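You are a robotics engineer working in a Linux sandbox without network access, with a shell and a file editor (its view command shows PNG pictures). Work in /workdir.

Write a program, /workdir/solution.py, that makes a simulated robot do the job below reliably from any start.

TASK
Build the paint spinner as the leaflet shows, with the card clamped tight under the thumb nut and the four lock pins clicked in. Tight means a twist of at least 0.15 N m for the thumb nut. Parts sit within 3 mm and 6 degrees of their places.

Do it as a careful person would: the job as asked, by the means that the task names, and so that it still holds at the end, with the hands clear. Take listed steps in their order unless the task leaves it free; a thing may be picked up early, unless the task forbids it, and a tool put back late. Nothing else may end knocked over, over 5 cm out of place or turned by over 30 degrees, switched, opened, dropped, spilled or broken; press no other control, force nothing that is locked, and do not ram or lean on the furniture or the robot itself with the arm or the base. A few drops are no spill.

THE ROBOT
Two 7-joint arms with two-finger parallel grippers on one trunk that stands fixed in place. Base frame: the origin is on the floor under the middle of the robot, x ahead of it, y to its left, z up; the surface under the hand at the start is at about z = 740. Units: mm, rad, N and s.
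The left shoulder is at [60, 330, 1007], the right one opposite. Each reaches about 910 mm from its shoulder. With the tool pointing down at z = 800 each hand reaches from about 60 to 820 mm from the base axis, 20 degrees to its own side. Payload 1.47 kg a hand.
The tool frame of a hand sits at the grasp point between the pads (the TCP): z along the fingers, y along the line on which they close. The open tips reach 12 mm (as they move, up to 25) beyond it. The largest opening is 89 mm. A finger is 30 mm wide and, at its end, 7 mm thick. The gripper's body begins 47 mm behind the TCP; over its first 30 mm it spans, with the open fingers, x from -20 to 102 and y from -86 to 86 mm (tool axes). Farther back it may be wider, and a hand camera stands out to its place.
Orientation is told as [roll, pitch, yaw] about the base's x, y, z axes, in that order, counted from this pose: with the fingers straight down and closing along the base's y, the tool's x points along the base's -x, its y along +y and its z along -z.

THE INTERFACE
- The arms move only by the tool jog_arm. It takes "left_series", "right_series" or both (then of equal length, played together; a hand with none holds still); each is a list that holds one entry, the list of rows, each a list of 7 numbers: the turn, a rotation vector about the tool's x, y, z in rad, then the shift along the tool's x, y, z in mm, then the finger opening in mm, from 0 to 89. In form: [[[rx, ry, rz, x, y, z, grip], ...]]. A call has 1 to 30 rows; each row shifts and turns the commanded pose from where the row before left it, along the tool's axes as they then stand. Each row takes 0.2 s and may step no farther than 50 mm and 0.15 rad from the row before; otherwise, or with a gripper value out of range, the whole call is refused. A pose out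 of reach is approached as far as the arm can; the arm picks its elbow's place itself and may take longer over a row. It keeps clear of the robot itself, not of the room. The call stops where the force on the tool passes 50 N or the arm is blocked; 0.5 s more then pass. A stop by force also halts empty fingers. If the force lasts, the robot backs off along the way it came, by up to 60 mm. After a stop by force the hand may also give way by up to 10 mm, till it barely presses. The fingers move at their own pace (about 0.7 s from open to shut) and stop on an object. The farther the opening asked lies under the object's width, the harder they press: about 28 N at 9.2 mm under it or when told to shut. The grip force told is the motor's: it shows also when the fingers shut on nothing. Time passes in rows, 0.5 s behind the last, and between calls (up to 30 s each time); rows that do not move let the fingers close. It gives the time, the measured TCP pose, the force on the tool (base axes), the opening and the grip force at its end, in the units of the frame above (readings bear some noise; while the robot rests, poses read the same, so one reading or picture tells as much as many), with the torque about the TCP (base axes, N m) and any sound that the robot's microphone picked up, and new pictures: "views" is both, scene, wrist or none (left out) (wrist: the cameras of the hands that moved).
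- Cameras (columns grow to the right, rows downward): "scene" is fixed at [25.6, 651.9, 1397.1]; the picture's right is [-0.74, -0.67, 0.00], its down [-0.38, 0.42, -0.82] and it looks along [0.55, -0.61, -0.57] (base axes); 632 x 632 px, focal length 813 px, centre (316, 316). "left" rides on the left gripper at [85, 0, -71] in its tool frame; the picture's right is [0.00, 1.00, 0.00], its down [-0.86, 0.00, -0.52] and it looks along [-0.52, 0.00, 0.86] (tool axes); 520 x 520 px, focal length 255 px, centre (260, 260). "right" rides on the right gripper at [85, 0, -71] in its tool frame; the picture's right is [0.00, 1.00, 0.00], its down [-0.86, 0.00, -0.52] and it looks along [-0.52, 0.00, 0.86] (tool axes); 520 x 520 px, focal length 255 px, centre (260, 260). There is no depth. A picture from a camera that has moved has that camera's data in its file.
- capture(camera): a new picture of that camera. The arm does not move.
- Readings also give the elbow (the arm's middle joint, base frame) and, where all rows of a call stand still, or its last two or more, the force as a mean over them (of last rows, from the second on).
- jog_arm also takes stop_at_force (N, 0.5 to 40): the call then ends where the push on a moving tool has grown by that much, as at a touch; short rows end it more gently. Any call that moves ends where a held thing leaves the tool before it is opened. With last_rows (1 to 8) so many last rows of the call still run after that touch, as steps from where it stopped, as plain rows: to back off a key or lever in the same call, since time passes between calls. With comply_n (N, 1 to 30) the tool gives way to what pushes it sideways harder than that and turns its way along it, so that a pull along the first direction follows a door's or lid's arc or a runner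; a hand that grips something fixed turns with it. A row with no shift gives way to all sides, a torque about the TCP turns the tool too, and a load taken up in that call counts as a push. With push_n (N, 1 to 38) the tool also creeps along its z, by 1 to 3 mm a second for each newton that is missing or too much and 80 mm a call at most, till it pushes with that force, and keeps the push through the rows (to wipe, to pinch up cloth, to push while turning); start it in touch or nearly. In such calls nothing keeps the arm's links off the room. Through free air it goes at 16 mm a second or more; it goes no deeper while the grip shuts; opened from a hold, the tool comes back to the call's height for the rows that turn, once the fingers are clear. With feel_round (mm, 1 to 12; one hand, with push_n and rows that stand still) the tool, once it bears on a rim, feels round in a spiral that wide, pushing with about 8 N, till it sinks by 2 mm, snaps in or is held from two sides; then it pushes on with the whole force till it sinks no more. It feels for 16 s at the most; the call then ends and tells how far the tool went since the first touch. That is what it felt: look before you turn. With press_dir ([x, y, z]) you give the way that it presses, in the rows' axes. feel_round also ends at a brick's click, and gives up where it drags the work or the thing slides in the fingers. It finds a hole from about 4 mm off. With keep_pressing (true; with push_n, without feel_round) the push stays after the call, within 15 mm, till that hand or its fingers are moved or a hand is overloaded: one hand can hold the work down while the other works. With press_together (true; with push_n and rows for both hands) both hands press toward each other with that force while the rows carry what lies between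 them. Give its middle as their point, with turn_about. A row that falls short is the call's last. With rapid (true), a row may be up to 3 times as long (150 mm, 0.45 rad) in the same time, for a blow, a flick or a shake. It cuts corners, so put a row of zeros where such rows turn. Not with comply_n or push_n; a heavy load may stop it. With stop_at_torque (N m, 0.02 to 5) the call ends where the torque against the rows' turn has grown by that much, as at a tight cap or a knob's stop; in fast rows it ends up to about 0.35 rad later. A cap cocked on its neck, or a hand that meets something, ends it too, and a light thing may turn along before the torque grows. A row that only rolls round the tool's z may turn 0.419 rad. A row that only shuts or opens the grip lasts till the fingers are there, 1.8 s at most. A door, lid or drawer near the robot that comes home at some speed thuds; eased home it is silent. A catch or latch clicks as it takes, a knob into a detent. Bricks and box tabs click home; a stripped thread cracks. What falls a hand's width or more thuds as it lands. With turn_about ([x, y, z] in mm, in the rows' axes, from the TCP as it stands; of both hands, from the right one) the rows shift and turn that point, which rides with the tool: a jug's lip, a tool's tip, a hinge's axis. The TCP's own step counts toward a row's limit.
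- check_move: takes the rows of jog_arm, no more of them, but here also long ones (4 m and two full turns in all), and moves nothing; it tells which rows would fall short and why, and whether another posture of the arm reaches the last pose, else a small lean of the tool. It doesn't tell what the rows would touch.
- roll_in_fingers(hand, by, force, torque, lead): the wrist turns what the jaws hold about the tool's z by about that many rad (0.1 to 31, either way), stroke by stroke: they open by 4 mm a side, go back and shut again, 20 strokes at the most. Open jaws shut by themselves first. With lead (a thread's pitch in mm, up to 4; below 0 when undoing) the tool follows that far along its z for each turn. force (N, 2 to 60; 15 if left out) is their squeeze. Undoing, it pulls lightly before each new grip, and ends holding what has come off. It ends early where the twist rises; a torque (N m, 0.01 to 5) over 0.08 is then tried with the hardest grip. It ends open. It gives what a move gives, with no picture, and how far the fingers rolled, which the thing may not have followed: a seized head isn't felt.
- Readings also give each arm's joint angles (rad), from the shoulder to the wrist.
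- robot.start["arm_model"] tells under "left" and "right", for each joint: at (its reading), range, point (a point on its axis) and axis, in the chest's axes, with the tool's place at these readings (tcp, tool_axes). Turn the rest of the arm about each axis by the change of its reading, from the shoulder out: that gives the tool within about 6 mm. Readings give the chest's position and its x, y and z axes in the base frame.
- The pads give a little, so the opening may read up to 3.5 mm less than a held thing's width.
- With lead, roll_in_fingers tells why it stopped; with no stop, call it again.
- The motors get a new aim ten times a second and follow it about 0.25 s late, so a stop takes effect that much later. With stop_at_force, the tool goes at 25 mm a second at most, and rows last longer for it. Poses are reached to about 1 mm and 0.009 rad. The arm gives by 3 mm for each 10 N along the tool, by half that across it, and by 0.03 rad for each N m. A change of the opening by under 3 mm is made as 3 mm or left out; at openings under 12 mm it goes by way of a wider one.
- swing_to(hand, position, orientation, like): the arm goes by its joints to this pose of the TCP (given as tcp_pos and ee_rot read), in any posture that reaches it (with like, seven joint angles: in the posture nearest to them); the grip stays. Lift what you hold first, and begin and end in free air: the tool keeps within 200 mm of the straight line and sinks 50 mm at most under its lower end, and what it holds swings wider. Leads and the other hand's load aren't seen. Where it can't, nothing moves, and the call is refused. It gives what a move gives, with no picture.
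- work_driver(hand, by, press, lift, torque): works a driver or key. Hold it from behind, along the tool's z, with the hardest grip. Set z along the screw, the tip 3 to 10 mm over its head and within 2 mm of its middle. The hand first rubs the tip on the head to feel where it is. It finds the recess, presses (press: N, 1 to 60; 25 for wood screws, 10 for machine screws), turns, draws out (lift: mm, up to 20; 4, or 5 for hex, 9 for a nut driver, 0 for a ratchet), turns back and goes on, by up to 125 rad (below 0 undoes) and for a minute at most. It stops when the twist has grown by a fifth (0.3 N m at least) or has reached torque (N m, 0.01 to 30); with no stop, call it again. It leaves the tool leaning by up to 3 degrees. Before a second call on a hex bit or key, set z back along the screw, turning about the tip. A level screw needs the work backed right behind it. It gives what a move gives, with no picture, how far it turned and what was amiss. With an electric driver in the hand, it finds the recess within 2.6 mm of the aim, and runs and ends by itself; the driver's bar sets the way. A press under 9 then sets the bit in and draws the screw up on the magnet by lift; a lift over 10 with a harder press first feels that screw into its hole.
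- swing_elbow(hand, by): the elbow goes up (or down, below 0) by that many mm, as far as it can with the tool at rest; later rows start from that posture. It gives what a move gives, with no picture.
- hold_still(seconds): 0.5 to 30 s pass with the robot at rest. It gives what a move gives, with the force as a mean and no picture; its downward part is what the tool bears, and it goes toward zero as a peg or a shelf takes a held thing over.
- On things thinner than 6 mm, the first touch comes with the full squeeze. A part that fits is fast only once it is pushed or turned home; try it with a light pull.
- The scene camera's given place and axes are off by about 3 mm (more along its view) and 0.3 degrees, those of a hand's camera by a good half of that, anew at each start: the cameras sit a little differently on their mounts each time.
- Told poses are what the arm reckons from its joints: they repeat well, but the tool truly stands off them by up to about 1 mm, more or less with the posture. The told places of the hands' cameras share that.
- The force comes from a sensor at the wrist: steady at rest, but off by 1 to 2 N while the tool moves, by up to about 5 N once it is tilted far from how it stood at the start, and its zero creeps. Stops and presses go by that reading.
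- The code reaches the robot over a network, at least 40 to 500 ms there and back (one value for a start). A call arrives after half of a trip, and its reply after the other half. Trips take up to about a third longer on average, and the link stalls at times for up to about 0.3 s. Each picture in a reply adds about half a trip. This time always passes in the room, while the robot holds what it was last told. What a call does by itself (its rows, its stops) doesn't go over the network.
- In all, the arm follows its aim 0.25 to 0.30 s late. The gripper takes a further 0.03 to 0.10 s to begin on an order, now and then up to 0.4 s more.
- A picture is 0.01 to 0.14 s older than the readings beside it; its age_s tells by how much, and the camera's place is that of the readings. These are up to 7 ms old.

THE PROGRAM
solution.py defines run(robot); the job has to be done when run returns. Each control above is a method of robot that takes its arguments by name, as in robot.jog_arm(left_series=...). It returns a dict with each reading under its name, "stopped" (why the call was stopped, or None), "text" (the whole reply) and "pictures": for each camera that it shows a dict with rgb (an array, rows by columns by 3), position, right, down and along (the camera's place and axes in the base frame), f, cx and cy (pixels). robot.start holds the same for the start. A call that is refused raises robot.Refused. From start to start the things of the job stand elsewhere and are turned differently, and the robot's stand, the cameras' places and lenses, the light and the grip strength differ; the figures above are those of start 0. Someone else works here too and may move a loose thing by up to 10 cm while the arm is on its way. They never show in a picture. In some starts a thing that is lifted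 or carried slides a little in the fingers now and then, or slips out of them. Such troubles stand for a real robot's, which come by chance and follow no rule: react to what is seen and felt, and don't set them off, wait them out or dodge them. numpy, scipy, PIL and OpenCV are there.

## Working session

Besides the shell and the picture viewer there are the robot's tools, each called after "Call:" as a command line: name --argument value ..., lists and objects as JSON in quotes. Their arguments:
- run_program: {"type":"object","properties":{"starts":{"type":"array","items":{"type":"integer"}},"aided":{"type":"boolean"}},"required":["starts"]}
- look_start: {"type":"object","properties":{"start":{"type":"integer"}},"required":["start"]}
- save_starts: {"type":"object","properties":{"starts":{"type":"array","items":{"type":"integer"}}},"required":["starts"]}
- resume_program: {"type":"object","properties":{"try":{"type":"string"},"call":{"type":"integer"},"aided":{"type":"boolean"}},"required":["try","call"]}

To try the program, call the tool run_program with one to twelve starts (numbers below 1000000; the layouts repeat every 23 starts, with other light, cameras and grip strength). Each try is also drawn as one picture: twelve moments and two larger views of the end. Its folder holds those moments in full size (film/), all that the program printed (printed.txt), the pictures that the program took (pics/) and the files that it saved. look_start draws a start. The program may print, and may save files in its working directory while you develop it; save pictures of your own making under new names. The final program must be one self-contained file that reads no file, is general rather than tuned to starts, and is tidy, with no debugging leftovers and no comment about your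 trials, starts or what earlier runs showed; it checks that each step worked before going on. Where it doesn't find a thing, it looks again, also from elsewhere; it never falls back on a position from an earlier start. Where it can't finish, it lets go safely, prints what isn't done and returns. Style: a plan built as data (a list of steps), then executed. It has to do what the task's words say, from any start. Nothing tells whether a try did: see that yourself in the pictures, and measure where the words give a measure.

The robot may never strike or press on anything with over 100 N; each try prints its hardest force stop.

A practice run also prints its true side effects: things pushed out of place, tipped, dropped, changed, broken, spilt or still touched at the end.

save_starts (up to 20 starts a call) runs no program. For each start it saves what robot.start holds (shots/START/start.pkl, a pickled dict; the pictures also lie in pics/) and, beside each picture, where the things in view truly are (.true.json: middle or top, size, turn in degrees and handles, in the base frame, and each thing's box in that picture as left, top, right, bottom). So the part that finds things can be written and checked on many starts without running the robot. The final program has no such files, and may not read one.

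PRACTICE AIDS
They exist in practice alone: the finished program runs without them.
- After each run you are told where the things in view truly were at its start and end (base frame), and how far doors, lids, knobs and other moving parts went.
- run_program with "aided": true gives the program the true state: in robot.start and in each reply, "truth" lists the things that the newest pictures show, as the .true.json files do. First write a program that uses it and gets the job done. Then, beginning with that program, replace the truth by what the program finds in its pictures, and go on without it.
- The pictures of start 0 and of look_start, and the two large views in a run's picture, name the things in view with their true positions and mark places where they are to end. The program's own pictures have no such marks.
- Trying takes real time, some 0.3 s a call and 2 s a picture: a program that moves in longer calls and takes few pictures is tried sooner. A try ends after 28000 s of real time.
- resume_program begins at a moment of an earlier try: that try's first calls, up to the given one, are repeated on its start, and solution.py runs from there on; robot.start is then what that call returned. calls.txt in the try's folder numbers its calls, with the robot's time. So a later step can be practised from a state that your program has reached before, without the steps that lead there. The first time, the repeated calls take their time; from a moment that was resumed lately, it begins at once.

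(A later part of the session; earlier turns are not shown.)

```bash
cd /workdir && cat dev/p5_bench.py dev/p4_vision.py
```

```text
# ---------------------------------------------------------------- the table and what is on it

COUNTS = {"tub": 1, "collar": 1, "base": 1, "card": 1, "platter": 1, "pin holder": 1,
          "platter rest": 1, "nut": 1, "pin": 4, "bearing": 1}
MOVABLE = ("base", "tub", "bearing", "platter", "nut", "collar", "pin")
LEVELS = {"card": 18.0, "pin": 6.6}
MAY_LEAN = (12, 12, 6, 0.06, 0.06, 0.5)


def level_of(kind):
    return TABLE + LEVELS.get(kind, 0.0)


class Relief:
    """The heights of things on a grid over the table, widened by several margins."""

    CELL, CORNER, SIZE = 2.0, vec(100, -1000), (1000, 550)
    MARGINS = (16, 10, 6, 3)

    def __init__(self, things, limits):
        self.heights = np.full(self.SIZE, np.inf, np.float32)
        (x0, y0), (x1, y1) = self.cells(np.array(limits))
        self.heights[y0:y1, x0:x1] = TABLE + 0.4
        solids = []
        for thing in things:
            corners = thing.whole().corners()
            solids += [corners[solid] for solid in thing.shape.whole.solids]
        for solid in sorted(solids, key=lambda solid: solid[:, 2].max()):
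            cv2.fillConvexPoly(self.heights, cv2.convexHull(self.cells(solid)), solid[:, 2].max() + 2)
        self.widened = {margin: cv2.dilate(self.heights, cv2.getStructuringElement(
            cv2.MORPH_ELLIPSE, (2 * (margin // 2) + 1,) * 2)) for margin in self.MARGINS}

    def cells(self, points):
        cells = np.round((points[..., :2] - self.CORNER) / self.CELL).astype(np.int32)
        return np.clip(cells, 0, (self.SIZE[1] - 1, self.SIZE[0] - 1)).astype(np.int32)

    def room(self, points):
        """The widest margin that the points keep from everything; 0 if they keep none."""
        x, y = self.cells(points).T
        return next((margin for margin in self.MARGINS
                     if (points[:, 2] > self.widened[margin][y, x]).all()), 0)


class Bench:
    """What is known of the table: things lie about on it, built is the spinner so far."""

    def __init__(self, hands):
        self.hands = hands
        self.things, self.built = [], []
        self.low, self.high = vec(300, -600), vec(1000, 600)

    def on_table(self, points):
        return ((points[..., :2] > self.low) & (points[..., :2] < self.high)).all(axis=-1)

    def of(self, kind):
        return [thing for thing in self.things if thing.kind == kind]

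    def part(self, kind):
        return next((thing for thing in self.built if thing.kind == kind), None)

    def all(self, but=()):
        return [thing for thing in self.things + self.built if thing not in but]

    def fixed(self):
        """The things that are not to be moved out of a hand's way."""
        return [thing for thing in self.things if thing.kind not in MOVABLE] + self.built

    def loads(self):
        return [hand.held() for hand in self.hands if hand.load]

    def lacking(self, kind):
        return COUNTS[kind] - sum(thing.kind == kind for thing in self.all() + self.loads())

    def relief(self, things=None):
        limits = (Relief.CORNER[0], self.low[1] - 25), (self.high[0], self.high[1] + 25)
        return Relief(self.all() if things is None else things, limits)

    def review(self, views):
        """Forgets the things in whose place the table shows, and searches for those it lacks."""
        views = [view.behind(self.loads()) for view in views]
        self.things = [thing for thing in self.things if thing.kind not in COUNTS
                       or not any(is_gone(view, thing) for view in views)]
        for kind in filter(self.lacking, COUNTS):
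            found = [(thing, view) for view in views
                     for thing in search(view, kind, level_of(kind), self.on_table, self.all())]
            for thing, view in sorted(found, key=lambda pair: -pair[0].quality):
                if self.lacking(kind) > 0 and all(thing.distance(t.p) > 12 for t in self.of(kind)):
                    self.things.append(thing)
                    if kind == "platter":
                        self.measure(view, thing)
                    if kind == "card" and not self.of("card rest"):
                        self.things.append(Thing("card rest", vec(*thing.p[:2], TABLE)))

    def measure(self, view, thing):
        """Corrects a thing's pose from a view; tells whether the view shows it there."""
        neighbours = [other for other in self.all(but=[thing])
                      if other.whole().corners()[:, 2].max() > thing.corners()[:, 2].max() + 2]
        view = view.behind(neighbours + self.loads())
        freedom = MAY_LEAN if thing.kind == "platter" else ON_LEVEL
        model = Thing(thing.kind, thing.p, thing.rot, SHAPES.get(f"{thing.kind} from close by"))
        fits = [fit([view], guess, freedom, (8, 5, 3, 2, 2))
                for guess in (model, slide_onto(view, model, 20))]
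        best = max(fits, key=lambda found: found.quality * shown(view, found))
        thing.quality = best.quality
        if best.quality < 0.4 or shown(view, best) < 0.2:
            return False
        thing.p, thing.rot = best.p, best.rot
        if thing.kind == "platter" and thing.tilt < rad(2.5):
            foot = min((TABLE, TABLE + 8), key=lambda z: abs(z - thing.p[2]))
            if abs(foot - thing.p[2]) < 4:
                best = fit([view], Thing("platter", vec(*thing.p[:2], foot)), reaches=(6, 3, 2))
                thing.p, thing.rot = best.p, best.rot
        if thing.kind == "base":
            thing.rot = spin(boss_yaw(view, thing))
        return True

    def stands_on_its_head(self, view, pin):
        """Whether a view shows a pin standing rather than lying; it is noted so, if it does."""
        guess = slide_onto(view, Thing("standing pin", vec(*pin.p[:2], TABLE)), 30)
        standing = fit([view], guess, reaches=(8, 5, 3, 2, 2))
        if standing.quality < max(0.6, pin.quality + 0.1):
            return False
        self.things[self.things.index(pin)] = standing
        return True

    def measure_around(self, view, middle):
        for thing in self.all(but=[middle, *self.built]):
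            if thing.kind in COUNTS and thing.distance(middle.p) < 80 + thing.shape.radius:
                pixels = view.pixels(thing.corners())
                if (view.sample(view.hidden, pixels[None], 1.0) < 0.5).mean() > 0.7:
                    self.measure(view, thing)

    def follow_spinner(self, view):
        """Corrects the spinner's place from a view; tells whether the view shows it there."""
        known = self.part("collar") or self.part("tub") or self.part("base")
        view = view.behind(self.loads())
        seen = fit([view], known, reaches=(8, 5, 3, 2, 2))
        if seen.quality < 0.4:
            seen = next(iter(search(view, known.kind, known.p[2], self.on_table, self.things)), None)
            if seen is None:
                return False
        if known.kind == "base" and seen.distance(known.p) > 3:
            seen.rot = spin(boss_yaw(view, seen))
        twist, old = spin(wrap(seen.yaw - known.yaw, QUARTER)), known.p
        for thing in self.built:
            thing.p, thing.rot = seen.p + twist @ (thing.p - old), twist @ thing.rot
        if known.kind == "tub" and not self.part("platter"):
            self.follow_boss(view)
        return True

    def follow_boss(self, view):
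        """Corrects the spindle's place from the boss where it shows in the tub."""
        base, tub = self.part("base"), self.part("tub")
        boss = Thing("boss", vec(*tub.p[:2], TABLE), tub.rot)
        covers = [Thing("spindle", boss.p, shape=Shape("grey", [SPINDLE])),
                  *filter(None, [self.part("bearing")])]
        boss = fit([view.behind(covers, grow=3)], boss, (3, 3, 0, 0, 0, 0.03), (5, 3, 2, 2))
        if boss.quality > 0.5:
            base.p = boss.p

    def free_spots(self, radius, keep_free):
        """Places with room for a thing, each with how far it is from all else."""
        relief = self.relief(self.all() + keep_free)
        x, y = np.meshgrid(*(np.arange(size) * relief.CELL for size in relief.SIZE[::-1]))
        places = np.dstack([x, y]) + relief.CORNER
        free = (relief.heights < TABLE + 1) & self.on_table(places - 15) & self.on_table(places + 15)
        room = cv2.distanceTransform(free.astype(np.uint8), cv2.DIST_L2, 5) * relief.CELL - radius
        places, room = places[::8, ::8], room[::8, ::8]
        return zip(places[room > 12], room[room > 12])


# ---------------------------------------------------------------- seeing

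def colour_masks(rgb):
    """Sorts the pixels by their colour relative to the table top's."""
    smooth = cv2.GaussianBlur(rgb, (0, 0), 0.7) + 8
    r, g, b = smooth[:430:2, ::2].reshape(-1, 3).T
    pink = (r > 1.24 * g) & (r < 1.9 * g) & (b > 1.02 * g) & (b < r) & (r > 80)
    table = (np.median(np.c_[r, g, b][pink], axis=0) if pink.sum() > 300
             else vec(187, 133, 156))
    red, light, blue = np.moveaxis(np.log(smooth / table), 2, 0)
    red, blue = red - light, blue - light
    neutral = (red > -0.7) & (red < -0.18) & (blue > -0.25) & (blue < 0.25)
    return {
        "table": (np.abs(red - 0.04) < 0.2) & (np.abs(blue) < 0.16) & (light > -1.2),
        "teal": (red < -0.75) & (blue < 0.25) & (blue > -0.45),
        "yellow": (blue < -0.72) & (red > -0.5) & (red < 0.35),
        "wood": (blue < -0.22) & (blue > -1.1) & (red > -0.32) & (red < 0.4),
        "blue": (blue > 0.3) & (blue - red > 0.65),
        "red": (red > 0.42) & (red - blue > 0.42),
        "grey": neutral,
        "pale": neutral & (light > -0.75),
        "white": neutral & (light > -0.3),
        "black": (red < -0.1) & (red > -0.7) & (np.abs(blue - 0.1) < 0.33) & (light < -0.6),
        "dark": light < -0.9,
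    }


class View:
    """One picture with its camera's place; hidden marks what grippers cover."""

    def __init__(self, picture, eye, axes):
        self.rgb = np.asarray(picture["rgb"], np.float32)
        self.f, self.centre = picture["f"], vec(picture["cx"], picture["cy"]) - 0.5
        self.eye, self.axes = eye, axes
        self.masks = colour_masks(self.rgb)
        self.hidden = np.zeros(self.rgb.shape[:2], bool)

    def pixels(self, points):
        local = (points - self.eye) @ self.axes.T
        return self.centre + self.f * local[..., :2] / np.maximum(local[..., 2:], 8.0)

    def depth(self, points):
        return (points - self.eye) @ self.axes[2]

    def on_level(self, pixels, z):
        """Where the rays through the pixels meet a level plane."""
        rays = ((pixels - self.centre) / self.f) @ self.axes[:2] + self.axes[2]
        return self.eye + rays * (z - self.eye[2]) / np.minimum(rays[..., 2:], -0.02)

    def draw(self, things, grow=0, scale=1):
        mask = np.zeros(np.multiply(self.hidden.shape, scale), np.uint8)
        for thing in things:
            corners = thing.corners()
            ahead = self.depth(corners) > 8
            pixels = np.round(16 * ((self.pixels(corners) + 0.5) * scale - 0.5)).astype(np.int32)
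            for solid in thing.shape.solids:
                if ahead[solid].sum() > 2:
                    cv2.fillConvexPoly(mask, cv2.convexHull(pixels[solid][ahead[solid]]), 1, shift=4)
        if grow:
            mask = cv2.dilate(mask, np.ones((2 * grow + 1,) * 2, np.uint8))
        return mask > 0

    def behind(self, things, grow=2):
        """The same view with these things counted as hiding what lies behind them."""
        view = copy.copy(self)
        view.hidden = self.hidden | self.draw([thing.whole() for thing in things], grow)
        return view

    @staticmethod
    def sample(image, pixels, outside=0.0):
        grid = pixels.astype(np.float32)
        return cv2.remap(image.astype(np.float32, copy=False), grid[..., 0], grid[..., 1],
                         cv2.INTER_LINEAR, borderValue=outside)

    def outline(self, thing):
        """Points on the thing's visible silhouette, with its outward normals in the picture."""
        corners = thing.corners()
        pixels = self.pixels(corners).astype(np.float32)
        starts, ends = [], []
        for solid in thing.shape.solids:
            hull = solid.start + cv2.convexHull(pixels[solid], returnPoints=False).ravel()
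            starts += [*hull]
            ends += [*hull[1:], hull[0]]
        sides = pixels[ends] - pixels[starts]
        sizes = np.linalg.norm(sides, axis=1) + 1e-6
        counts = np.clip(np.round(sizes / 2.5), sizes > 0.7, 60).astype(int)
        side = np.repeat(np.arange(len(sizes)), counts)
        share = (np.arange(len(side)) - (np.cumsum(counts) - counts)[side] + 0.5) / counts[side]
        points = corners[starts][side] + share[:, None] * (corners[ends] - corners[starts])[side]
        normals = (sides[:, ::-1] * (1, -1) / sizes[:, None])[side]
        if not len(points):
            return points, normals
        at = self.pixels(points)
        covered = self.sample(self.draw([thing], scale=3), 3 * (at + 0.8 * normals)[None] + 1, 1.0)
        keep = (covered[0] < 0.3) & (self.sample(self.hidden, at[None], 1.0)[0] < 0.3)
        return points[keep], normals[keep]

    def edges(self, points, normals, colour, reach):
        """How many pixels along each normal the colour really ends; NaN where it doesn't."""
        steps = np.arange(-reach - 3, reach + 4)
        at = self.pixels(points)
        line = at[:, None] + steps[None, :, None] * normals[:, None]
        inside = self.sample(self.masks[colour], line)
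        blocked = self.sample(self.hidden, line, 1.0) > 0.3
        count = len(steps) - 5
        drop = sum(inside[:, i:i + count] - inside[:, 5 - i:5 - i + count] for i in range(3)) / 3
        drop[blocked[:, :count] | blocked[:, 5:]] = 0
        offsets = steps[:count] + 2.5
        best = np.argmax(np.where(drop > 0.55, drop - 0.4 * np.abs(offsets) / reach, -1), axis=1)
        found = drop[np.arange(len(at)), best] > 0.55
        shift = offsets[best]
        fine = np.arange(-2.5, 2.6, 0.5)
        for _ in range(2):
            line = at[:, None] + (shift[:, None] + fine)[..., None] * normals[:, None]
            shades = self.sample(self.rgb, line)
            inner, outer = shades[:, :2].mean(axis=1), shades[:, -2:].mean(axis=1)
            contrast = inner - outer
            share = (((shades[:, 1:-1] - outer[:, None]) * contrast[:, None]).sum(axis=2) /
                     ((contrast ** 2).sum(axis=1)[:, None] + 30))
            shift = shift + np.clip(4.5 * (np.clip(share, -0.1, 1.1).mean(axis=1) - 0.5), -1, 1)
        return np.where(found, shift, np.nan)


ON_LEVEL = (30, 30, 0, 0, 0, 0.5)


def fit(views, guess, freedom=ON_LEVEL, reaches=(6, 4, 2, 2), frame=np.eye(3)):
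    """Moves a thing till its silhouette lies on its colour's edges in the views.

    freedom tells how far it may be off: along the frame's axes in mm and about them in rad.
    """
    thing, moved = guess.at(guess.p), np.zeros(6)
    ways = np.kron(np.eye(2), frame) * freedom
    if not guess.shape.period:
        ways[3:] -= np.outer(guess.rot[:, 2], guess.rot[:, 2] @ ways[3:])
    slack = guess.shape.rough * views[0].f / length(guess.p - views[0].eye)
    for reach in reaches:
        rows, misses, expected = [], [], 0
        for view in views:
            points, normals = view.outline(thing)
            if not len(points):
                continue
            expected += len(points)
            miss = view.edges(points, normals, thing.shape.colour, reach + round(slack))
            slope = np.stack([((view.pixels(points + 0.1 * axis) - view.pixels(points)) *
                               normals).sum(axis=1) / 0.1 for axis in np.eye(3)], axis=1)
            rows.append(np.c_[slope, np.cross(points - thing.p, slope)][~np.isnan(miss)])
            misses.append(miss[~np.isnan(miss)])
        if sum(map(len, misses)) < 6:
            return guess.at(guess.p)
        near = np.maximum(1.0, 0.7 * np.linalg.norm(np.vstack(rows)[:, :3], axis=1)) + slack / 2
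        rows, misses = np.vstack(rows) @ ways, np.concatenate(misses)
        step = np.zeros(6)
        for width in np.geomspace(reach / 2, reach / 6, 4) + slack:
            weight = 1 / (1 + ((misses - rows @ step) / width) ** 2)
            step = np.linalg.solve(rows.T @ (rows * weight[:, None]) + 2 * np.eye(6),
                                   rows.T @ (misses * weight) - 2 * moved)
        moved += step
        thing = thing.at(thing.p + ways[:3] @ step, turn(ways[3:] @ step) @ thing.rot)
        thing.quality = float((np.abs(misses - rows @ step) < near).sum()) / max(expected, 16)
    return thing


def slide_onto(view, guess, reach):
    """The level shift and the yaw at which the silhouette covers most of its colour."""
    own, table = view.masks[guess.shape.colour], view.masks["table"]
    votes = np.where(view.hidden, -0.1, 1.25 * own - 0.75 * table - 0.25).astype(np.float32)
    votes = np.pad(votes, 2 * reach, constant_values=-0.1)
    wide = copy.copy(view)
    wide.centre, wide.hidden = view.centre + reach, np.pad(view.hidden, reach)
    period = guess.shape.period
    best, most = guess, -np.inf
    for yaw in np.arange(0, period, rad(20 if guess.shape.radius < 20 else 10)) if period else [0]:
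        thing = guess.at(guess.p, spin(wrap(yaw, period or 1.0)) @ guess.rot)
        mask = wide.draw([thing]).astype(np.uint8)
        x, y, w, h = cv2.boundingRect(mask)
        if w == 0:
            continue
        scores = cv2.matchTemplate(votes[y:y + h + 2 * reach, x:x + w + 2 * reach],
                                   mask[y:y + h, x:x + w].astype(np.float32), cv2.TM_CCORR)
        _, score, _, where = cv2.minMaxLoc(scores)
        if score > most:
            middle = thing.p + UP * thing.shape.middle
            there = view.on_level(view.pixels(middle) + where - reach, middle[2])
            best, most = thing.at(thing.p + there - middle), score
    return best


def shown(view, thing):
    """Which part of the thing's silhouette has its colour; none if the table shows through it."""
    mask = cv2.erode(view.draw([thing]).astype(np.uint8), np.ones((2, 2), np.uint8)) > 0
    seen = mask & ~view.hidden
    if (seen & view.masks["table"]).sum() >= 0.3 * seen.sum():
        return 0.0
    pixels = view.pixels(thing.corners())
    framed = np.mean(((pixels > 0) & (pixels < len(mask))).all(axis=1))
    return framed * (seen & view.masks[thing.shape.colour]).sum() / mask.sum()


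def is_gone(view, thing):
    """Whether the table shows where a thing should be."""
    pixels = view.pixels(thing.corners())
    if (view.sample(view.hidden, pixels[None], 1.0) < 0.5).mean() < 0.6:
        return False
    around = view.draw([thing], grow=3) & ~view.hidden
    seen = view.draw([thing]) & around
    return (view.masks["table"][seen].sum() > 0.7 * seen.sum() > 10 and
            view.masks[thing.shape.colour][around].sum() < 0.2 * seen.sum())


def search(view, kind, level, where, others=()):
    """The things of a kind that stand at that level, best first; where(points) says where to look."""
    shape = SHAPES[kind]
    middle = level + shape.middle
    free = view.masks[shape.colour] & ~view.behind(others, grow=1).hidden
    free = cv2.morphologyEx(free.astype(np.uint8), cv2.MORPH_OPEN, np.ones((3, 3), np.uint8))
    found = []
    for _ in range(10):
        count, labels, stats, centres = cv2.connectedComponentsWithStats(free)
        places = view.on_level(centres, middle)
        sizes = stats[:, cv2.CC_STAT_AREA] * where(places)
        blob = 1 + int(np.argmax(np.r_[sizes[1:], 0.5]))
        if blob == count:
            break
        guess = Thing(kind, vec(*places[blob, :2], level))
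        drawn = view.draw([guess]).sum()
        if 0.08 * drawn < sizes[blob] < 8 * drawn:
            reach = int(4 + 0.8 * shape.radius * view.f / view.depth(guess.p))
            if shape.radius > 20:
                guess = slide_onto(view, guess, reach)
            thing = fit([view], slide_onto(view, guess, min(reach, 20)), reaches=(4, 3, 2, 2))
            part = shown(view, thing)
            if thing.quality > 0.4 and part > 0.3 and where(thing.p):
                thing.quality *= part
                found.append(thing)
                before = free.sum()
                free[view.draw([thing], grow=2)] = 0
                if free.sum() < before - 0.2 * sizes[blob]:
                    continue
        free[labels == blob] = 0
    return sorted(found, key=lambda thing: -thing.quality)


def boss_yaw(view, base):
    """Which way the base's square boss is turned, from the edges on and round its top."""
    ticks = np.arange(-27.0, 27.1, 0.5)
    xs, ys = np.meshgrid(ticks, ticks)
    pixels = view.pixels(np.dstack([xs, ys, np.full_like(xs, 34.0)]) + base.p)
    spindle = Thing("spindle", base.p, shape=Shape("pale", [SPINDLE]))
    clear = view.sample(view.behind([spindle], grow=4).hidden, pixels, 1.0) == 0
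    grey = cv2.GaussianBlur(view.sample(view.rgb.mean(axis=2), pixels), (0, 0), 1.5)
    along_y, along_x = np.gradient(grey)
    slopes = (along_x + 1j * along_y)[clear & (np.hypot(xs, ys) < 27) & (np.hypot(xs, ys) > 13)]
    return float(np.angle((slopes ** 4 / (np.abs(slopes) ** 2 + 1e-6)).sum())) / 4


def table_extent(views):
    """The least and the greatest x and y of the table top, as far as the views show it."""
    xs, ys = np.arange(150.0, 1150, 5), np.arange(-900.0, 900, 5)
    grid = np.dstack([*np.meshgrid(xs, ys), np.full((len(ys), len(xs)), TABLE)])
    seen, pink = np.zeros((2, *grid.shape[:2]))
    for view in views:
        pixels = view.pixels(grid)
        clear = (view.sample(view.hidden, pixels, 1.0) < 0.1) & (view.depth(grid) > 50)
        seen += clear
        pink += clear * view.sample(view.masks["table"], pixels)
    top = cv2.morphologyEx((pink > 0.6 * seen).astype(np.uint8), cv2.MORPH_OPEN, np.ones((5, 5)))
    along, across = xs[top.sum(axis=0) > 70], ys[top.sum(axis=1) > 40]
    if not len(along) or not len(across):
        raise Trouble("the table is not to be seen")
    return vec(along[0], across[0]), vec(along[-1], across[-1])


def find_leaflet(views, where):
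    """The leaflet, from the front edge of the largest pale patch on the table."""
    best = None
    for view in views:
        rows, columns = np.indices(view.hidden.shape)
        places = view.on_level(np.dstack([columns, rows]), TABLE)
        pale = (view.masks["pale"] & ~view.hidden & where(places)).astype(np.uint8)
        pale = cv2.morphologyEx(pale, cv2.MORPH_CLOSE, np.ones((3, 3), np.uint8))
        count, labels = cv2.connectedComponents(cv2.erode(pale, np.ones((5, 5), np.uint8)))
        for patch in (places[labels == label] for label in range(1, count)):
            front = patch[patch[:, 0] < patch[:, 0].min() + 45]
            if np.ptp(front[:, 1]) < 150:
                continue
            for y in (front[:, 1].min() + 210, front[:, 1].max() - 210):
                thing = fit(views, Thing("leaflet", vec(front[:, 0].min() + 100, y, TABLE)),
                            (60, 60, 0, 0, 0, 0.1), (24, 16, 8, 4, 3))
                if best is None or thing.quality > best.quality:
                    best = thing
    return best if best and best.quality > 0.15 else None
```

```bash
cd /workdir && cat dev/harness.py && cat dev/tt.sh && cat runs/038_start40/printed.txt | head -60 && cat dev/t_pin2.py
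```

```text
# ================= DEV HARNESS =================
import pickle, base64, zlib, traceback, time as _time
np.set_printoptions(precision=2, suppress=True, linewidth=200)
_T=open('trace.txt','w'); _LOG=[]; _N=[0]; _TRUTH={}; _B=[None]; _STATES={}
_NAMES={'spinner base':'base','drip tub':'tub','thrust bearing':'bearing','spinner platter':'platter','spin card':'card','thumb nut':'nut','splash collar':'collar','lock pin':'pin'}
def tr(*a): print(*a,file=_T); _T.flush()
def _pk(t): return None if t is None else (t.kind,t.p.copy(),t.rot.copy(),t.quality)
def _un(d):
    if d is None: return None
    t=Thing(d[0],d[1],d[2]); t.quality=d[3]; return t
_call=Rig.call
def _call2(s,name,**k):
    r=_call(s,name,**k); _N[0]+=1
    new={}
    for t in r.get('truth') or []: new.setdefault(_NAMES.get(t['name'],t['name']),[]).append(t)
    _TRUTH.update(new)
    extra=[l for l in r['text'].split('\n') if l and not l.startswith(('left_','right_','time_s','chest','left joints','right joints','pictures'))]
    if name not in('capture','hold_still'):
        for h in s.hands:
            if h.side+'_series' in k or k.get('hand')==h.side:
                fr=[f.name for f in traceback.extract_stack()[:-1] if f.name not in('jog','_call2','play','<module>','run','carry_out','_carry','_run_code','move')][-3:]
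                tr('   %d %.0fs %s %s p%s w%.1f F%s T%s q%s'%(_N[0],s.reading['time_s'],h.side[0],'>'.join(fr),h.p,h.opening,h.read('force'),h.read('wrist_torque'),np.round(h.joints,1)),' | '.join(extra).replace('the force on the tool changed by as much as was asked','F').replace("the commanded pose now lies on the row's line, as far along as the tool got",'')[:120])
    return r
Rig.call=_call2
_look=Hand.look
def _look2(h):
    v=_look(h); v.tag=len(_LOG)
    _LOG.append(dict(call=_N[0],side=h.side,eye=v.eye,axes=v.axes,f=v.f,centre=v.centre,hand=(h.p,h.rot,h.opening),fits=[],truth=h.rig.reading.get('truth'),by=[f.name for f in traceback.extract_stack()[:-1]][-2:]))
    tr('  look #%d call %d %s q%s'%(v.tag,_N[0],h.side,h.joints))
    return v
Hand.look=_look2
def _err(t):
    c=_TRUTH.get(t.kind)
    if not c: return ''
    c=min(c,key=lambda c:length(t.p[:2]-c['centre'][:2]))
    m=t.p-0.65*t.rot[:,0] if t.kind=='pin' else t.p+t.rot[:,2]*t.shape.whole.top/2
    return ' err %s tilt%s'%(np.round(m-c['centre'],1),c['tilt'])+(' dyaw %.1f'%math.degrees(wrap(t.yaw-rad(c['yaw']),t.shape.period)) if t.shape.period else '')
_fit=fit
def fit(views,guess,*a,**k):
    t=_fit(views,guess,*a,**k); by=[f.name for f in traceback.extract_stack()[:-1] if f.name!='<listcomp>'][-2:]
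    if by[-1] not in('search','find_leaflet') and t.kind in SHAPES:
        for v in views:
            if hasattr(v,'tag'): _LOG[v.tag]['fits'].append((_pk(t),_pk(guess),zlib.compress(np.packbits(v.hidden).tobytes()),by[-1]))
        if by[0]!='measure_around': tr('     fit %s %s p%s moved %s turned %.1f tilt %.1f q%.2f%s'%(by[-1],t.kind,t.p,t.p-guess.p,math.degrees(angle_between(t.rot,guess.rot)),math.degrees(t.tilt),t.quality,_err(t)))
    return t
def _state(b):
    return dict(call=_N[0],things=[_pk(t) for t in b.bench.things],built=[_pk(t) for t in b.bench.built],low=b.bench.low,high=b.bench.high,site=b.site,
        hands=[dict(mount=h.mount,grip=h.grip,load=_pk(h.load),load_width=h.load_width,aim=h.aim,aim_rot=h.aim_rot) for h in b.hands],start=b._start)
_carry_out=carry_out
def carry_out(b,step):
    i=PLAN.index(step)
    if i<FIRST: return True
    if i>LAST: return True
    _STATES[i]=_state(b); t0=_time.time()
    tr('== STEP %d %s (call %d)'%(i,step.name,_N[0]))
    ok=_carry_out(b,step)
    tr('== end %d ok=%s call %d t=%.0f real %.0f'%(i,ok,_N[0],b.rig.reading['time_s'],_time.time()-t0))
    _STATES[i+1]=_state(b)
    if i==0:
        for t in b.bench.things: tr('   thing',t.kind,t.p,'yaw %.0f q%.2f'%(math.degrees(t.yaw),t.quality),_err(t))
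    if i==1: tr('   site',b.site)
    return ok
_print=print
def print(*a,**k):
    if 'file' not in k: _print('[%d]'%_N[0],' '.join(map(str,a)).replace('click a pin into the ','').replace('put the ','')[:100]); _print('!!',*a,file=_T)
    else: _print(*a,**k)
_Builder_init=Builder.__init__
def _init(b,robot):
    S=pickle.loads(zlib.decompress(base64.b64decode(STATE))) if STATE else None
    if S:
        class R:
            def __getattr__(s,n): return getattr(robot,n)
        r=R(); r.start={**S['start'],**robot.start,'pictures':S['start']['pictures']}; _Builder_init(b,r); b._start=S['start']; _N[0]=S['call']
        b.bench.things=[_un(t) for t in S['things']]; b.bench.built=[_un(t) for t in S['built']]; b.bench.low,b.bench.high,b.site=S['low'],S['high'],S['site']
        for h,d in zip(b.hands,S['hands']): h.__dict__.update(d); h.load=_un(d['load'])
        if b.site is not None: b.keep_free=[Thing("site",b.site,shape=Shape("dark",[prism(circle(135),0,90)]))]
    else:
        _Builder_init(b,robot); s=robot.start
        b._start={**{k:s[k] for k in('arm_model','chest position','chest axes')},'pictures':{h:{'position':list(s['pictures'][h]['position'])} for h in SIDES}}
    _B[0]=b
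Builder.__init__=_init
_run=run
def run(robot):
    try:
        _run(robot)
        if 'experiment' in globals(): experiment(_B[0])
    except Exception: _print(traceback.format_exc()[-900:]); tr(traceback.format_exc())
    finally:
        pickle.dump(dict(log=_LOG,states=_STATES),open('log.pkl','wb'))
        _print('calls',_N[0],'time',_B[0].rig.reading['time_s'])

_rest=Hand.rest
def _rest2(h,seconds=0.5):
    r=_rest(h,seconds)
    if traceback.extract_stack()[-2].name=='pull_tight':
        tr('      twist',h.read('wrist_torque'),'holder',h.other.read('force'),h.other.p)
    return r
Hand.rest=_rest2
#!/bin/bash
# tt.sh RUN from-pattern to-pattern [width]
awk "/$2/,/$3/" /workdir/runs/$1/trace.txt | sed 's/T\[[^]]*\]//;s/_run_module_as_main>//;s/  */ /g' | cut -c1-${4:-150}
[402] far left lug: the right hand was stopped: stopped in row 4 (right hand): the held thing left the too
[517] far left lug: the pin does not go in
[574] far left lug: the pin does not go in
[629] far left lug: the pin does not go in
[947] The paint spinner is built.
calls 947 time 1574.8
import sys,re,glob
import numpy as np
for f in sorted(glob.glob('/workdir/runs/'+sys.argv[1]+'/trace.txt')):
    out=None
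    for l in open(f):
        if l.startswith('== STEP'): lug=''.join(w[0] for w in l.split()[-5:-3]); side=l.split()[-4][0]
        m=re.match(r'\s+(\d+) \d+s ([lr]) (\S+) p\[([^\]]*)\] w\S+ F\[([^\]]*)\]',l)
        if m and m[2]==side and 'stand_pin>' in m[3] and ('bear_down' in m[3] or 'feel_round' in m[3] or 'let_go>set' in m[3]):
            z=float(m[4].split()[2]); F=float(m[5].split()[2])
            if out is None: out=[]; z0=None
            if 'feel_round' in m[3]: out.append('SPIRAL')
            elif 'let_go' in m[3]: out.append('go %.1f'%(z-z0 if z0 else 0))
            else:
                if z0 is None and F>2.5: z0=z; out.append('%.1f:'%z); last=0
                if z0 is not None and (abs(z-z0-last)>0.5 or 'snap' in l): out.append('%.1f@%d%s'%(z-z0,F,'*' if 'snap' in l else '')); last=z-z0
        if out is not None and (l.startswith('== end') or l.startswith('!!')):
            print(f.split('/')[-2][1:].replace('start',''),lug,' '.join(out)[:130],'FAIL' if l.startswith('!!') else ''); out=None
```

```bash
cd /workdir && cat dev/p1_motion.py
```

```text
import contextlib
import copy
import functools
import itertools
import math
from collections import namedtuple

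import cv2
import numpy as np
from scipy.spatial.transform import Rotation

rad = math.radians
UP = np.array([0.0, 0.0, 1.0])
FINGERS_DOWN = np.diag([-1.0, 1.0, -1.0])
QUARTER = math.pi / 2
SIDES = ("left", "right")
WIDE_OPEN = 89.0
TABLE = 740.0


class Trouble(Exception):
    """A step did not work."""


class Refusal(Trouble):
    """The robot did not take a call."""


@contextlib.contextmanager
def reported(prefix=""):
    """Prints a trouble and goes on after it."""
    try:
        yield
    except Trouble as trouble:
        print(f"{prefix}{trouble}")


# ---------------------------------------------------------------- geometry

def vec(*values):
    return np.array(values, float)


def length(v):
    return float(np.linalg.norm(v))


def unit(v):
    return np.asarray(v, float) / max(length(v), 1e-9)


def heading(angle):
    return vec(math.cos(angle), math.sin(angle), 0.0)


def level_part(v):
    return vec(v[0], v[1], 0.0)


def azimuth_of(v):
    return math.atan2(v[1], v[0])


def wrap(angle, period=2 * math.pi):
    return (angle + period / 2) % period - period / 2


def turn(rotvec):
    return cv2.Rodrigues(np.asarray(rotvec, float))[0]


def rotvec_of(matrix):
    return Rotation.from_matrix(matrix).as_rotvec()


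def angle_between(rot, other):
    return length(rotvec_of(rot.T @ other))


def spin(angle):
    return turn(UP * angle)


def turn_between(a, b):
    """The smallest turn that takes direction a to direction b."""
    axis = np.cross(unit(a), unit(b))
    return turn(unit(axis) * math.atan2(length(axis), float(unit(a) @ unit(b))))


def poses_between(start, stop, pace, long_way=False):
    """Even steps from one pose to another, the turn split into a lean and a roll."""
    (p0, rot0), (p1, rot1) = start, stop
    lean = rotvec_of(turn_between(rot0[:, 2], rot1[:, 2]))
    roll = rotvec_of((turn(lean) @ rot0).T @ rot1)[2]
    roll -= long_way * math.copysign(2 * math.pi, roll)
    count = max(1, math.ceil(max(length(p1 - p0) / pace, math.hypot(length(lean), roll) / 0.13)))
    return [(p0 + (p1 - p0) * t, turn(lean * t) @ rot0 @ spin(roll * t))
            for t in np.arange(1, count + 1) / count]


def tool_axes(camera_side, lean=0.0, lean_to=None):
    """Fingers down with the camera toward camera_side, then leant to point toward lean_to."""
    toward = heading(camera_side if lean_to is None else lean_to)
    return turn(np.cross(toward, UP) * lean) @ spin(camera_side + math.pi) @ FINGERS_DOWN


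def flat_axes(toward, dip, camera_sign):
    """Fingers pointing toward a heading, dipped, one above the other; the camera to one side."""
    return tool_axes(toward + camera_sign * QUARTER, QUARTER - dip, toward)


def tip_reach(opening):
    """How far the fingertips stand beyond the TCP."""
    return math.sqrt(55.0 ** 2 - (opening / 2 - 9.5) ** 2) - 30.0


class Chain:
    """The kinematics of one arm."""

    def __init__(self, model, chest, chest_axes):
        axes = np.array(chest_axes, float)
        self.zero = np.array(model["at"], float)
        self.low, self.high = np.array(model["range"], float).T
        self.points = np.array(model["point"], float) @ axes + chest
        self.axes = np.array([unit(a) for a in model["axis"]]) @ axes
        self.tcp = np.array(model["tcp"], float) @ axes + chest
        u, _, vt = np.linalg.svd((np.array(model["tool_axes"], float) @ axes).T)
        self.tool = u @ vt
        self.shoulder = self.points[0]
        self.span = length(self.points[3] - self.shoulder) + length(self.points[4] - self.points[3])
        self.wrist = (self.points[4] - self.tcp) @ self.tool

    def stretch(self, p, rot):
        """How nearly straight the arm is at a pose: 1 is the end of its reach."""
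        x, y, z = (self.shoulder - p) @ rot
        return math.hypot(math.hypot(x, y) - length(self.wrist[:2]), z - self.wrist[2]) / self.span

    def is_folded(self, p, rot):
        """Whether a pose brings the wrist too near the shoulder."""
        return length(level_part(p + self.wrist[2] * rot[:, 2] - self.shoulder)) < 260

    def forward(self, q):
        rot, shift = np.eye(3), np.zeros(3)
        points, axes = np.empty((7, 3)), np.empty((7, 3))
        for i in range(7):
            points[i], axes[i] = rot @ self.points[i] + shift, rot @ self.axes[i]
            rot = turn(axes[i] * (q[i] - self.zero[i])) @ rot
            shift = points[i] - rot @ self.points[i]
        return rot @ self.tcp + shift, rot @ self.tool, points, axes

    def solve(self, q, p, rot, rounds=12, tidy=0.0):
        """Joint angles near q for a pose, and by how many mm they miss it."""
        q = np.array(q, float)
        for _ in range(rounds):
            at, axes_now, points, axes = self.forward(q)
            error = np.r_[(p - at) / 300, cv2.Rodrigues(rot @ axes_now.T)[0].ravel()]
            if length(error) < 1e-3 and not tidy:
                break
            jac = np.vstack([np.cross(axes, at - points).T / 300, axes.T])
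            inverse = jac.T @ np.linalg.inv(jac @ jac.T + 1e-3 * np.eye(6))
            step = inverse @ error
            if tidy:
                wish = np.zeros(7)
                wish[2] = -tidy * q[2]
                step += wish - inverse @ (jac @ wish)
            q = q + step * min(1.0, 0.5 / max(np.abs(step).max(), 1e-9))
            q[:6] = np.clip(q[:6], self.low[:6], self.high[:6])
        return q, 300 * length(error)

    def posture(self, p, rot):
        """The elbow-up joint angles for a pose, and by how many mm they miss it."""
        side = np.sign(self.axes[0][2])
        wrist = p - 200 * rot[:, 2] - self.shoulder
        q = vec(side * azimuth_of(wrist), 0.5, 0.0, 1.6, 0.0, 1.0, 0.0)
        at, start = self.forward(q)[:2]
        lean = turn_between(start[:, 2], rot[:, 2])
        roll = rotvec_of((lean @ start).T @ rot)[2]
        q[6] += roll * np.sign(self.axes[6] @ self.tool[:, 2])
        q, miss = self.solve(q, p, rot, rounds=25, tidy=0.3)
        q[6] = wrap(q[6])
        return q, miss
```

```bash
cd /workdir && python3 dev/t_pin2.py '038_*' ; grep -n "stand_pin" runs/038_start40/trace.txt | head -3; awk '/== STEP 10/,/== STEP 11/' runs/038_start40/trace.txt | grep -E "stand_pin>|!!|fit " | sed 's/T\[[^]]*\]//;s/q\[[^]]*\]//;s/_run_module_as_main>//;s/  */ /g' | cut -c1-150 | sed -n '10,75p'
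```

```text
38_27 fl 831.4: -1.1@5 -2.3@5 -3.0@9 -3.9@12 -4.8@16 -8.3@15* go -7.0 
38_27 fr 832.6: -0.6@5 -1.9@5 -2.8@10 -3.6@14 -4.2@16 -8.3@16* go -9.7 
38_27 nl 832.5: -0.6@4 -2.2@5 -3.5@10 -4.6@15 -7.8@12* go -8.0 
38_27 nr 833.1: -1.0@6 -2.1@6 -2.9@10 -3.7@14 -4.5@19 -8.3@16* go -9.4 
38_31 fl 833.5: -0.9@5 -1.6@7 -2.8@7 -3.6@12 -4.5@16 -9.0@16* go -11.0 
38_31 fr 833.4: -1.0@4 -2.5@5 -3.3@10 -4.0@13 -4.7@15 -8.8@13* go -10.2 
38_31 nl 832.9: -1.3@8 -2.4@10 -3.2@15 -4.3@20 -8.8@19* go -8.8 
38_31 nr 831.9: -1.3@8 -2.3@9 -3.0@12 -4.0@17 -8.4@15* go -10.4 
38_37 fl 833.1: -0.8@4 -2.4@6 -3.0@9 -3.8@12 -7.2@12* go -7.8 FAIL
38_37 fr 834.2: -1.0@6 -1.9@10 -3.4@11 -4.2@18 -5.3@23 -7.4@24 -9.1@25 go -10.5 
38_37 nl 833.3: -0.6@5 -1.4@6 -2.7@6 -3.6@12 -4.6@17 -8.6@15* go -8.6 
38_37 nr 832.8: -1.2@8 -2.8@9 -3.6@15 -4.6@20 -9.0@18* go -10.1 
38_38 fl 833.6: -2.7@9 -3.7@13 -4.3@16 -8.6@15* go -9.9 
38_38 fr 833.6: -0.6@5 -2.0@13 -3.8@14 -4.4@18 -5.0@23 go -4.5 
38_38 nl 834.2: -0.8@6 -2.7@8 -3.3@12 -4.3@19 -9.0@17* go -9.0 
38_38 nr 834.0: -0.6@4 -1.6@7 -2.9@8 -3.8@13 -4.8@17 -9.4@17* go -10.6 
38_40 fl 833.2: -0.7@12 SPIRAL SPIRAL SPIRAL -1.3@14 SPIRAL SPIRAL FAIL
38_40 fl 833.2: -0.9@8 SPIRAL SPIRAL SPIRAL SPIRAL SPIRAL FAIL
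38_40 fl 833.2: -0.8@4 -1.4@13 SPIRAL SPIRAL SPIRAL SPIRAL SPIRAL FAIL
38_40 fl 833.0: -0.7@4 -1.3@10 -3.4@11 -4.1@15 -4.8@18 -5.4@20 -9.2@18* go -10.9 
38_40 fr 833.2: -1.5@7 -2.7@7 -3.4@10 -4.5@16 -8.8@15* go -8.7 
38_40 nl 833.2: -1.0@5 -1.7@6 -3.1@7 -3.8@10 -4.9@13 -5.6@16 -9.4@14* go -10.3 
38_40 nr 832.2: -0.8@4 -1.6@6 -3.1@7 -3.9@11 -5.0@18 -9.1@14* go -9.0 
38_42 fl 833.0: SPIRAL -2.2@10 -4.3@12 -5.2@13 -8.3@12* go -7.9 
38_42 fr 834.3: SPIRAL SPIRAL -0.6@15 SPIRAL SPIRAL SPIRAL FAIL
38_42 fr 831.3: -1.0@8 -2.1@13 -5.5@13* go -5.7 
38_42 nl 833.8: -1.1@7 -2.7@8 -3.7@14 -4.4@18 -8.5@17* go -8.1 
38_42 nr 834.4: -1.0@5 -1.7@8 -3.3@9 -4.1@15 -5.0@20 -9.8@20* go -9.7 
38_45 fl 833.4: -2.0@9 -2.8@14 -3.5@18 -4.2@23 -5.6@23 -7.4@24 go -9.3 
38_45 fr 833.3: -0.9@5 -2.2@6 -3.2@11 -4.2@16 -8.3@16* go -8.8 
38_45 nl 835.3: -2.3@6 -3.7@7 -4.8@13 -5.7@17 -9.4@14* go -10.5 
38_45 nr 832.3: -1.3@4 -2.3@7 -4.7@10 -6.4@10* go -6.4 
576:   459 715s l stand_pin>travel>follow p[ 565.8 -148.4  877.5] w13.7 F[-0.2 -0.8  1. ] T[ 0.11 -0.04  0.01] q[ 0.8  1.  -0.2  0.9  0.2  1.3  1.5] 
580:   463 722s r stand_pin>touch_lug>set_grip p[ 443.  -275.9  861.4] w0.0 F[ 1.2  0.7 -0.3] T[-0.09  0.16 -0.01] q[-0.2 -0.1  0.3  2.5  0.1  0.8  2.2] 
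581:   464 724s r stand_pin>touch_lug>settle p[ 443.6 -276.2  822.8] w0.0 F[ 1.   0.9 -0.4] T[-0.12  0.13 -0.01] q[-0.2 -0.   0.3  2.5  0.   0.6  2.2] 
 fit <genexpr> pin p[643.47 -8.4 776.42] moved [ 0. -0.01 -0.08] turned 0.0 tilt 0.3 q1.00 err [-0.9 -0.4 -0.6] tilt90 dyaw 89.9
 fit <genexpr> pin p[643.47 -8.4 776.3 ] moved [0. 0.02 2.79] turned 0.0 tilt 0.3 q1.00 err [-0.9 -0.4 -0.7] tilt90 dyaw 89.9
 fit <genexpr> pin p[643.47 -8.44 770.5 ] moved [0. 0. 0.] turned 0.0 tilt 0.3 q0.00 err [-0.9 -0.4 -6.5] tilt90 dyaw 89.9
 fit <genexpr> pin p[643.47 -8.46 767.5 ] moved [0. 0. 0.] turned 0.0 tilt 0.3 q0.00 err [-0.9 -0.5 -9.5] tilt90 dyaw 89.9
 fit measure pin p[645.53 -7.64 746.6 ] moved [0.86 1. 0. ] turned 0.0 tilt 0.0 q1.00 err [ 0.2 -0.6 -0.4] tilt90 dyaw 90.0
 fit measure pin p[645.53 -7.64 746.6 ] moved [ 0.24 -0.07 0. ] turned 0.0 tilt 0.0 q1.00 err [ 0.2 -0.6 -0.4] tilt90 dyaw 90.0
 fit stands_on_its_head standing pin p[650.84 -7.75 740. ] moved [ 0.57 -0.04 0. ] turned 0.0 tilt 0.0 q0.67
 fit note_load pin p[645.66 -7.52 746.6 ] moved [ 0.12 -0.21 0. ] turned 0.0 tilt 0.0 q0.93 err [ 0.3 -0.5 -0.4] tilt90 dyaw 90.0
 fit <genexpr> pin p[489.63 -0.11 912.53] moved [ 0.04 -0. -1.06] turned 0.0 tilt 44.8 q1.00 err [ 0.6 -0.7 -1. ] tilt45 dyaw 19.8
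 fit <genexpr> pin p[489.62 -0.11 912.27] moved [0.03 0. 1.68] turned 0.0 tilt 44.8 q1.00 err [ 0.6 -0.6 -1.3] tilt45 dyaw 19.8
 fit <genexpr> pin p[489.61 -0.11 911.96] moved [0.01 0. 4.37] turned 0.0 tilt 44.8 q1.00 err [ 0.6 -0.6 -1.6] tilt45 dyaw 19.8
 fit <genexpr> pin p[489.59 -0.11 911.49] moved [-0.02 0.01 6.9 ] turned 0.0 tilt 44.8 q1.00 err [ 0.6 -0.6 -2.1] tilt45 dyaw 19.8
 fit pass_pin pin p[489.12 0.73 914.37] moved [-0.51 0.84 1.84] turned 0.2 tilt 44.7 q0.71 err [0.1 0.2 0.8] tilt45 dyaw 19.8
 fit note_load pin p[490.02 0.91 914.19] moved [ 0.9 0.18 -0.19] turned 0.0 tilt 44.7 q0.71 err [1. 0.4 0.6] tilt45 dyaw 19.8
 459 715s l stand_pin>travel>follow p[ 565.8 -148.4 877.5] w13.7 F[-0.2 -0.8 1. ] 
 fit follow_spinner collar p[ 504.41 -211.74 787. ] moved [0.07 0.34 0. ] turned 0.1 tilt 0.0 q0.82 err [0.4 0.3 0.4] tilt0 dyaw 0.1
 463 722s r stand_pin>touch_lug>set_grip p[ 443. -275.9 861.4] w0.0 F[ 1.2 0.7 -0.3] 
 464 724s r stand_pin>touch_lug>settle p[ 443.6 -276.2 822.8] w0.0 F[ 1. 0.9 -0.4] 
 466 728s r stand_pin>touch_lug>shift p[ 444.2 -276.3 820.4] w0.0 F[0.9 0.6 0.4] stopped in row 9 (right hand): F; 
 fit <genexpr> pin p[ 560.18 -154.06 851.12] moved [-0.02 0.02 -0.04] turned 0.0 tilt 89.7 q0.96 err [0.2 0.9 0.8] tilt0 dyaw -14.2
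 fit <genexpr> pin p[ 560.18 -154.06 851.08] moved [-0.02 0.02 2.93] turned 0.0 tilt 89.7 q0.96 err [0.2 0.9 0.7] tilt0 dyaw -14.2
 fit <genexpr> pin p[ 560.2 -154.07 845.15] moved [0. 0. 0.] turned 0.0 tilt 89.7 q0.00 err [ 0.2 0.9 -5.2] tilt0 dyaw -14.2
 fit <genexpr> pin p[ 560.2 -154.07 842.15] moved [0. 0. 0.] turned 0.0 tilt 89.7 q0.00 err [ 0.2 0.9 -8.2] tilt0 dyaw -14.2
 fit follow_spinner collar p[ 504.63 -210.97 787. ] moved [0.21 0.76 0. ] turned 0.1 tilt 0.0 q0.74 err [0.6 1. 0.4] tilt0 dyaw 0.2
 fit <genexpr> pin p[ 561.58 -153.35 817.07] moved [-0.02 0.02 0.11] turned 0.0 tilt 89.7 q1.00 err [0.6 0.6 0.7] tilt0 dyaw -14.2
 fit <genexpr> pin p[ 561.58 -153.36 817.01] moved [-0.02 0.02 3.06] turned 0.0 tilt 89.7 q0.96 err [0.6 0.6 0.7] tilt0 dyaw -14.2
 fit <genexpr> pin p[ 561.6 -153.37 810.95] moved [0. 0. 0.] turned 0.0 tilt 89.7 q0.00 err [ 0.6 0.6 -5.4] tilt0 dyaw -14.2
 fit <genexpr> pin p[ 561.6 -153.37 807.95] moved [0. 0. 0.] turned 0.0 tilt 89.7 q0.00 err [ 0.6 0.6 -8.4] tilt0 dyaw -14.2
 fit follow_spinner collar p[ 505.06 -211.19 787. ] moved [ 0.43 -0.22 0. ] turned 0.1 tilt 0.0 q0.80 err [0.1 0.8 0.4] tilt0 dyaw 0.4
 472 733s l lock>stand_pin>settle p[ 566.9 -148.4 835.7] w13.7 F[-0.5 -0.9 1.1] 
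 473 734s l lock>stand_pin>settle p[ 566.9 -148.2 835.3] w13.7 F[-0.6 -0.8 1.2] 
 474 734s l lock>stand_pin>settle p[ 567.2 -149. 834.9] w13.7 F[-0.5 -0.8 0.7] 
 476 737s l stand_pin>bear_down>move_together p[ 567.5 -148.9 834.5] w13.7 F[-0.2 -0.7 1.1] 
 476 737s r stand_pin>bear_down>move_together p[ 443.8 -276.7 820.2] w0.0 F[2.4 1.1 2.3] 
 477 739s l stand_pin>bear_down>move_together p[ 567.6 -149. 833.7] w13.7 F[ 0.6 -0.7 1.4] 
 477 739s r stand_pin>bear_down>move_together p[ 443.7 -276.5 820.3] w0.0 F[ 2. -0.5 3.2] 
 478 741s l stand_pin>bear_down>move_together p[ 567.6 -148.9 833.2] w13.7 F[ 0.4 -0.4 3. ] 
 478 741s r stand_pin>bear_down>move_together p[ 443.7 -276.5 820.3] w0.0 F[1.3 1. 3. ] 
 479 743s l stand_pin>bear_down>move_together p[ 567.2 -148.7 833. ] w13.7 F[ 0.8 -0.7 5.8] 
 479 743s r stand_pin>bear_down>move_together p[ 443.8 -276.5 820.4] w0.0 F[-0.4 -0.3 4.3] 
 480 745s l stand_pin>bear_down>move_together p[ 567.4 -148.7 832.8] w13.7 F[ 0.3 -0.2 8.4] 
 480 745s r stand_pin>bear_down>move_together p[ 443.8 -276.4 820.4] w0.0 F[-0.6 -1.9 6.2] 
 481 747s l stand_pin>bear_down>move_together p[ 567.3 -148.8 832.7] w13.7 F[ 0.8 -0.7 9.9] 
 481 747s r stand_pin>bear_down>move_together p[ 443.7 -276.3 820.4] w0.0 F[ 1.1 -1.2 5.1] 
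 482 749s l stand_pin>bear_down>move_together p[ 567.2 -148.8 832.5] w13.7 F[ 0.6 -1.1 12. ] 
 482 749s r stand_pin>bear_down>move_together p[ 443.8 -276.3 820.3] w0.0 F[-0.2 0.1 7.3] 
 483 751s l stand_pin>bear_down>move_together p[ 567.5 -149.3 832.2] w13.7 F[ 0.5 0.1 15.1] 
 483 751s r stand_pin>bear_down>move_together p[ 443.7 -276.4 820.4] w0.0 F[1.5 1. 5.9] 
 484 753s l stand_pin>ease_off>move_together p[ 567.4 -149.2 832.7] w13.7 F[-0.1 -0.9 2.2] 
 484 753s r stand_pin>ease_off>move_together p[ 443.3 -276.6 820.2] w0.0 F[1.1 0.3 0.4] 
 485 754s l stand_pin>bear_down>move_together p[ 567.2 -148.9 832.7] w13.7 F[ 0.1 -1.6 4.7] 
 485 754s r stand_pin>bear_down>move_together p[ 444.1 -276.8 820.4] w0.0 F[-1. -0.3 5.1] 
 486 761s l lock>stand_pin>feel_round p[ 567.1 -148.5 832.5] w13.7 F[-0.9 0.5 5.3] 
 487 763s l stand_pin>bear_down>move_together p[ 567.1 -148.4 832.4] w13.7 F[-0.8 -0.3 7.5] 
 487 763s r stand_pin>bear_down>move_together p[ 444.4 -275.9 820.4] w0.0 F[ 1.8 -1. 3.6] 
 488 765s l stand_pin>bear_down>move_together p[ 566.9 -148.5 832.4] w13.7 F[ 0.7 -0.7 9. ] 
 488 765s r stand_pin>bear_down>move_together p[ 444.4 -275.9 820.3] w0.0 F[0.1 0.7 6. ] 
 489 767s l stand_pin>bear_down>move_together p[ 567. -148.9 832.2] w13.7 F[-0.1 -0.1 12.7] 
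 489 767s r stand_pin>bear_down>move_together p[ 444. -275.8 820.4] w0.0 F[2.6 0. 4.8] 
 490 769s l stand_pin>bear_down>move_together p[ 567.1 -148.8 832.1] w13.7 F[-0.5 -0.2 14.6] 
 490 769s r stand_pin>bear_down>move_together p[ 443.9 -275.9 820.3] w0.0 F[2. 1.5 8.2] 
 491 770s l stand_pin>ease_off>move_together p[ 566.8 -148.6 832.2] w13.7 F[ 0.7 -2.5 3.7] 
 491 770s r stand_pin>ease_off>move_together p[ 444.1 -275.9 820.3] w0.0 F[ 1.1 -0.1 2.2] 
 492 772s l stand_pin>bear_down>move_together p[ 566.9 -148.7 832.3] w13.7 F[-1.1 -0.4 6.7] 
 492 772s r stand_pin>bear_down>move_together p[ 443.4 -276.2 820.4] w0.0 F[2.5 1.2 2. ] 
 493 779s l lock>stand_pin>feel_round p[ 566.9 -148.6 832.3] w13.7 F[-2. -0.2 6.7] 
```

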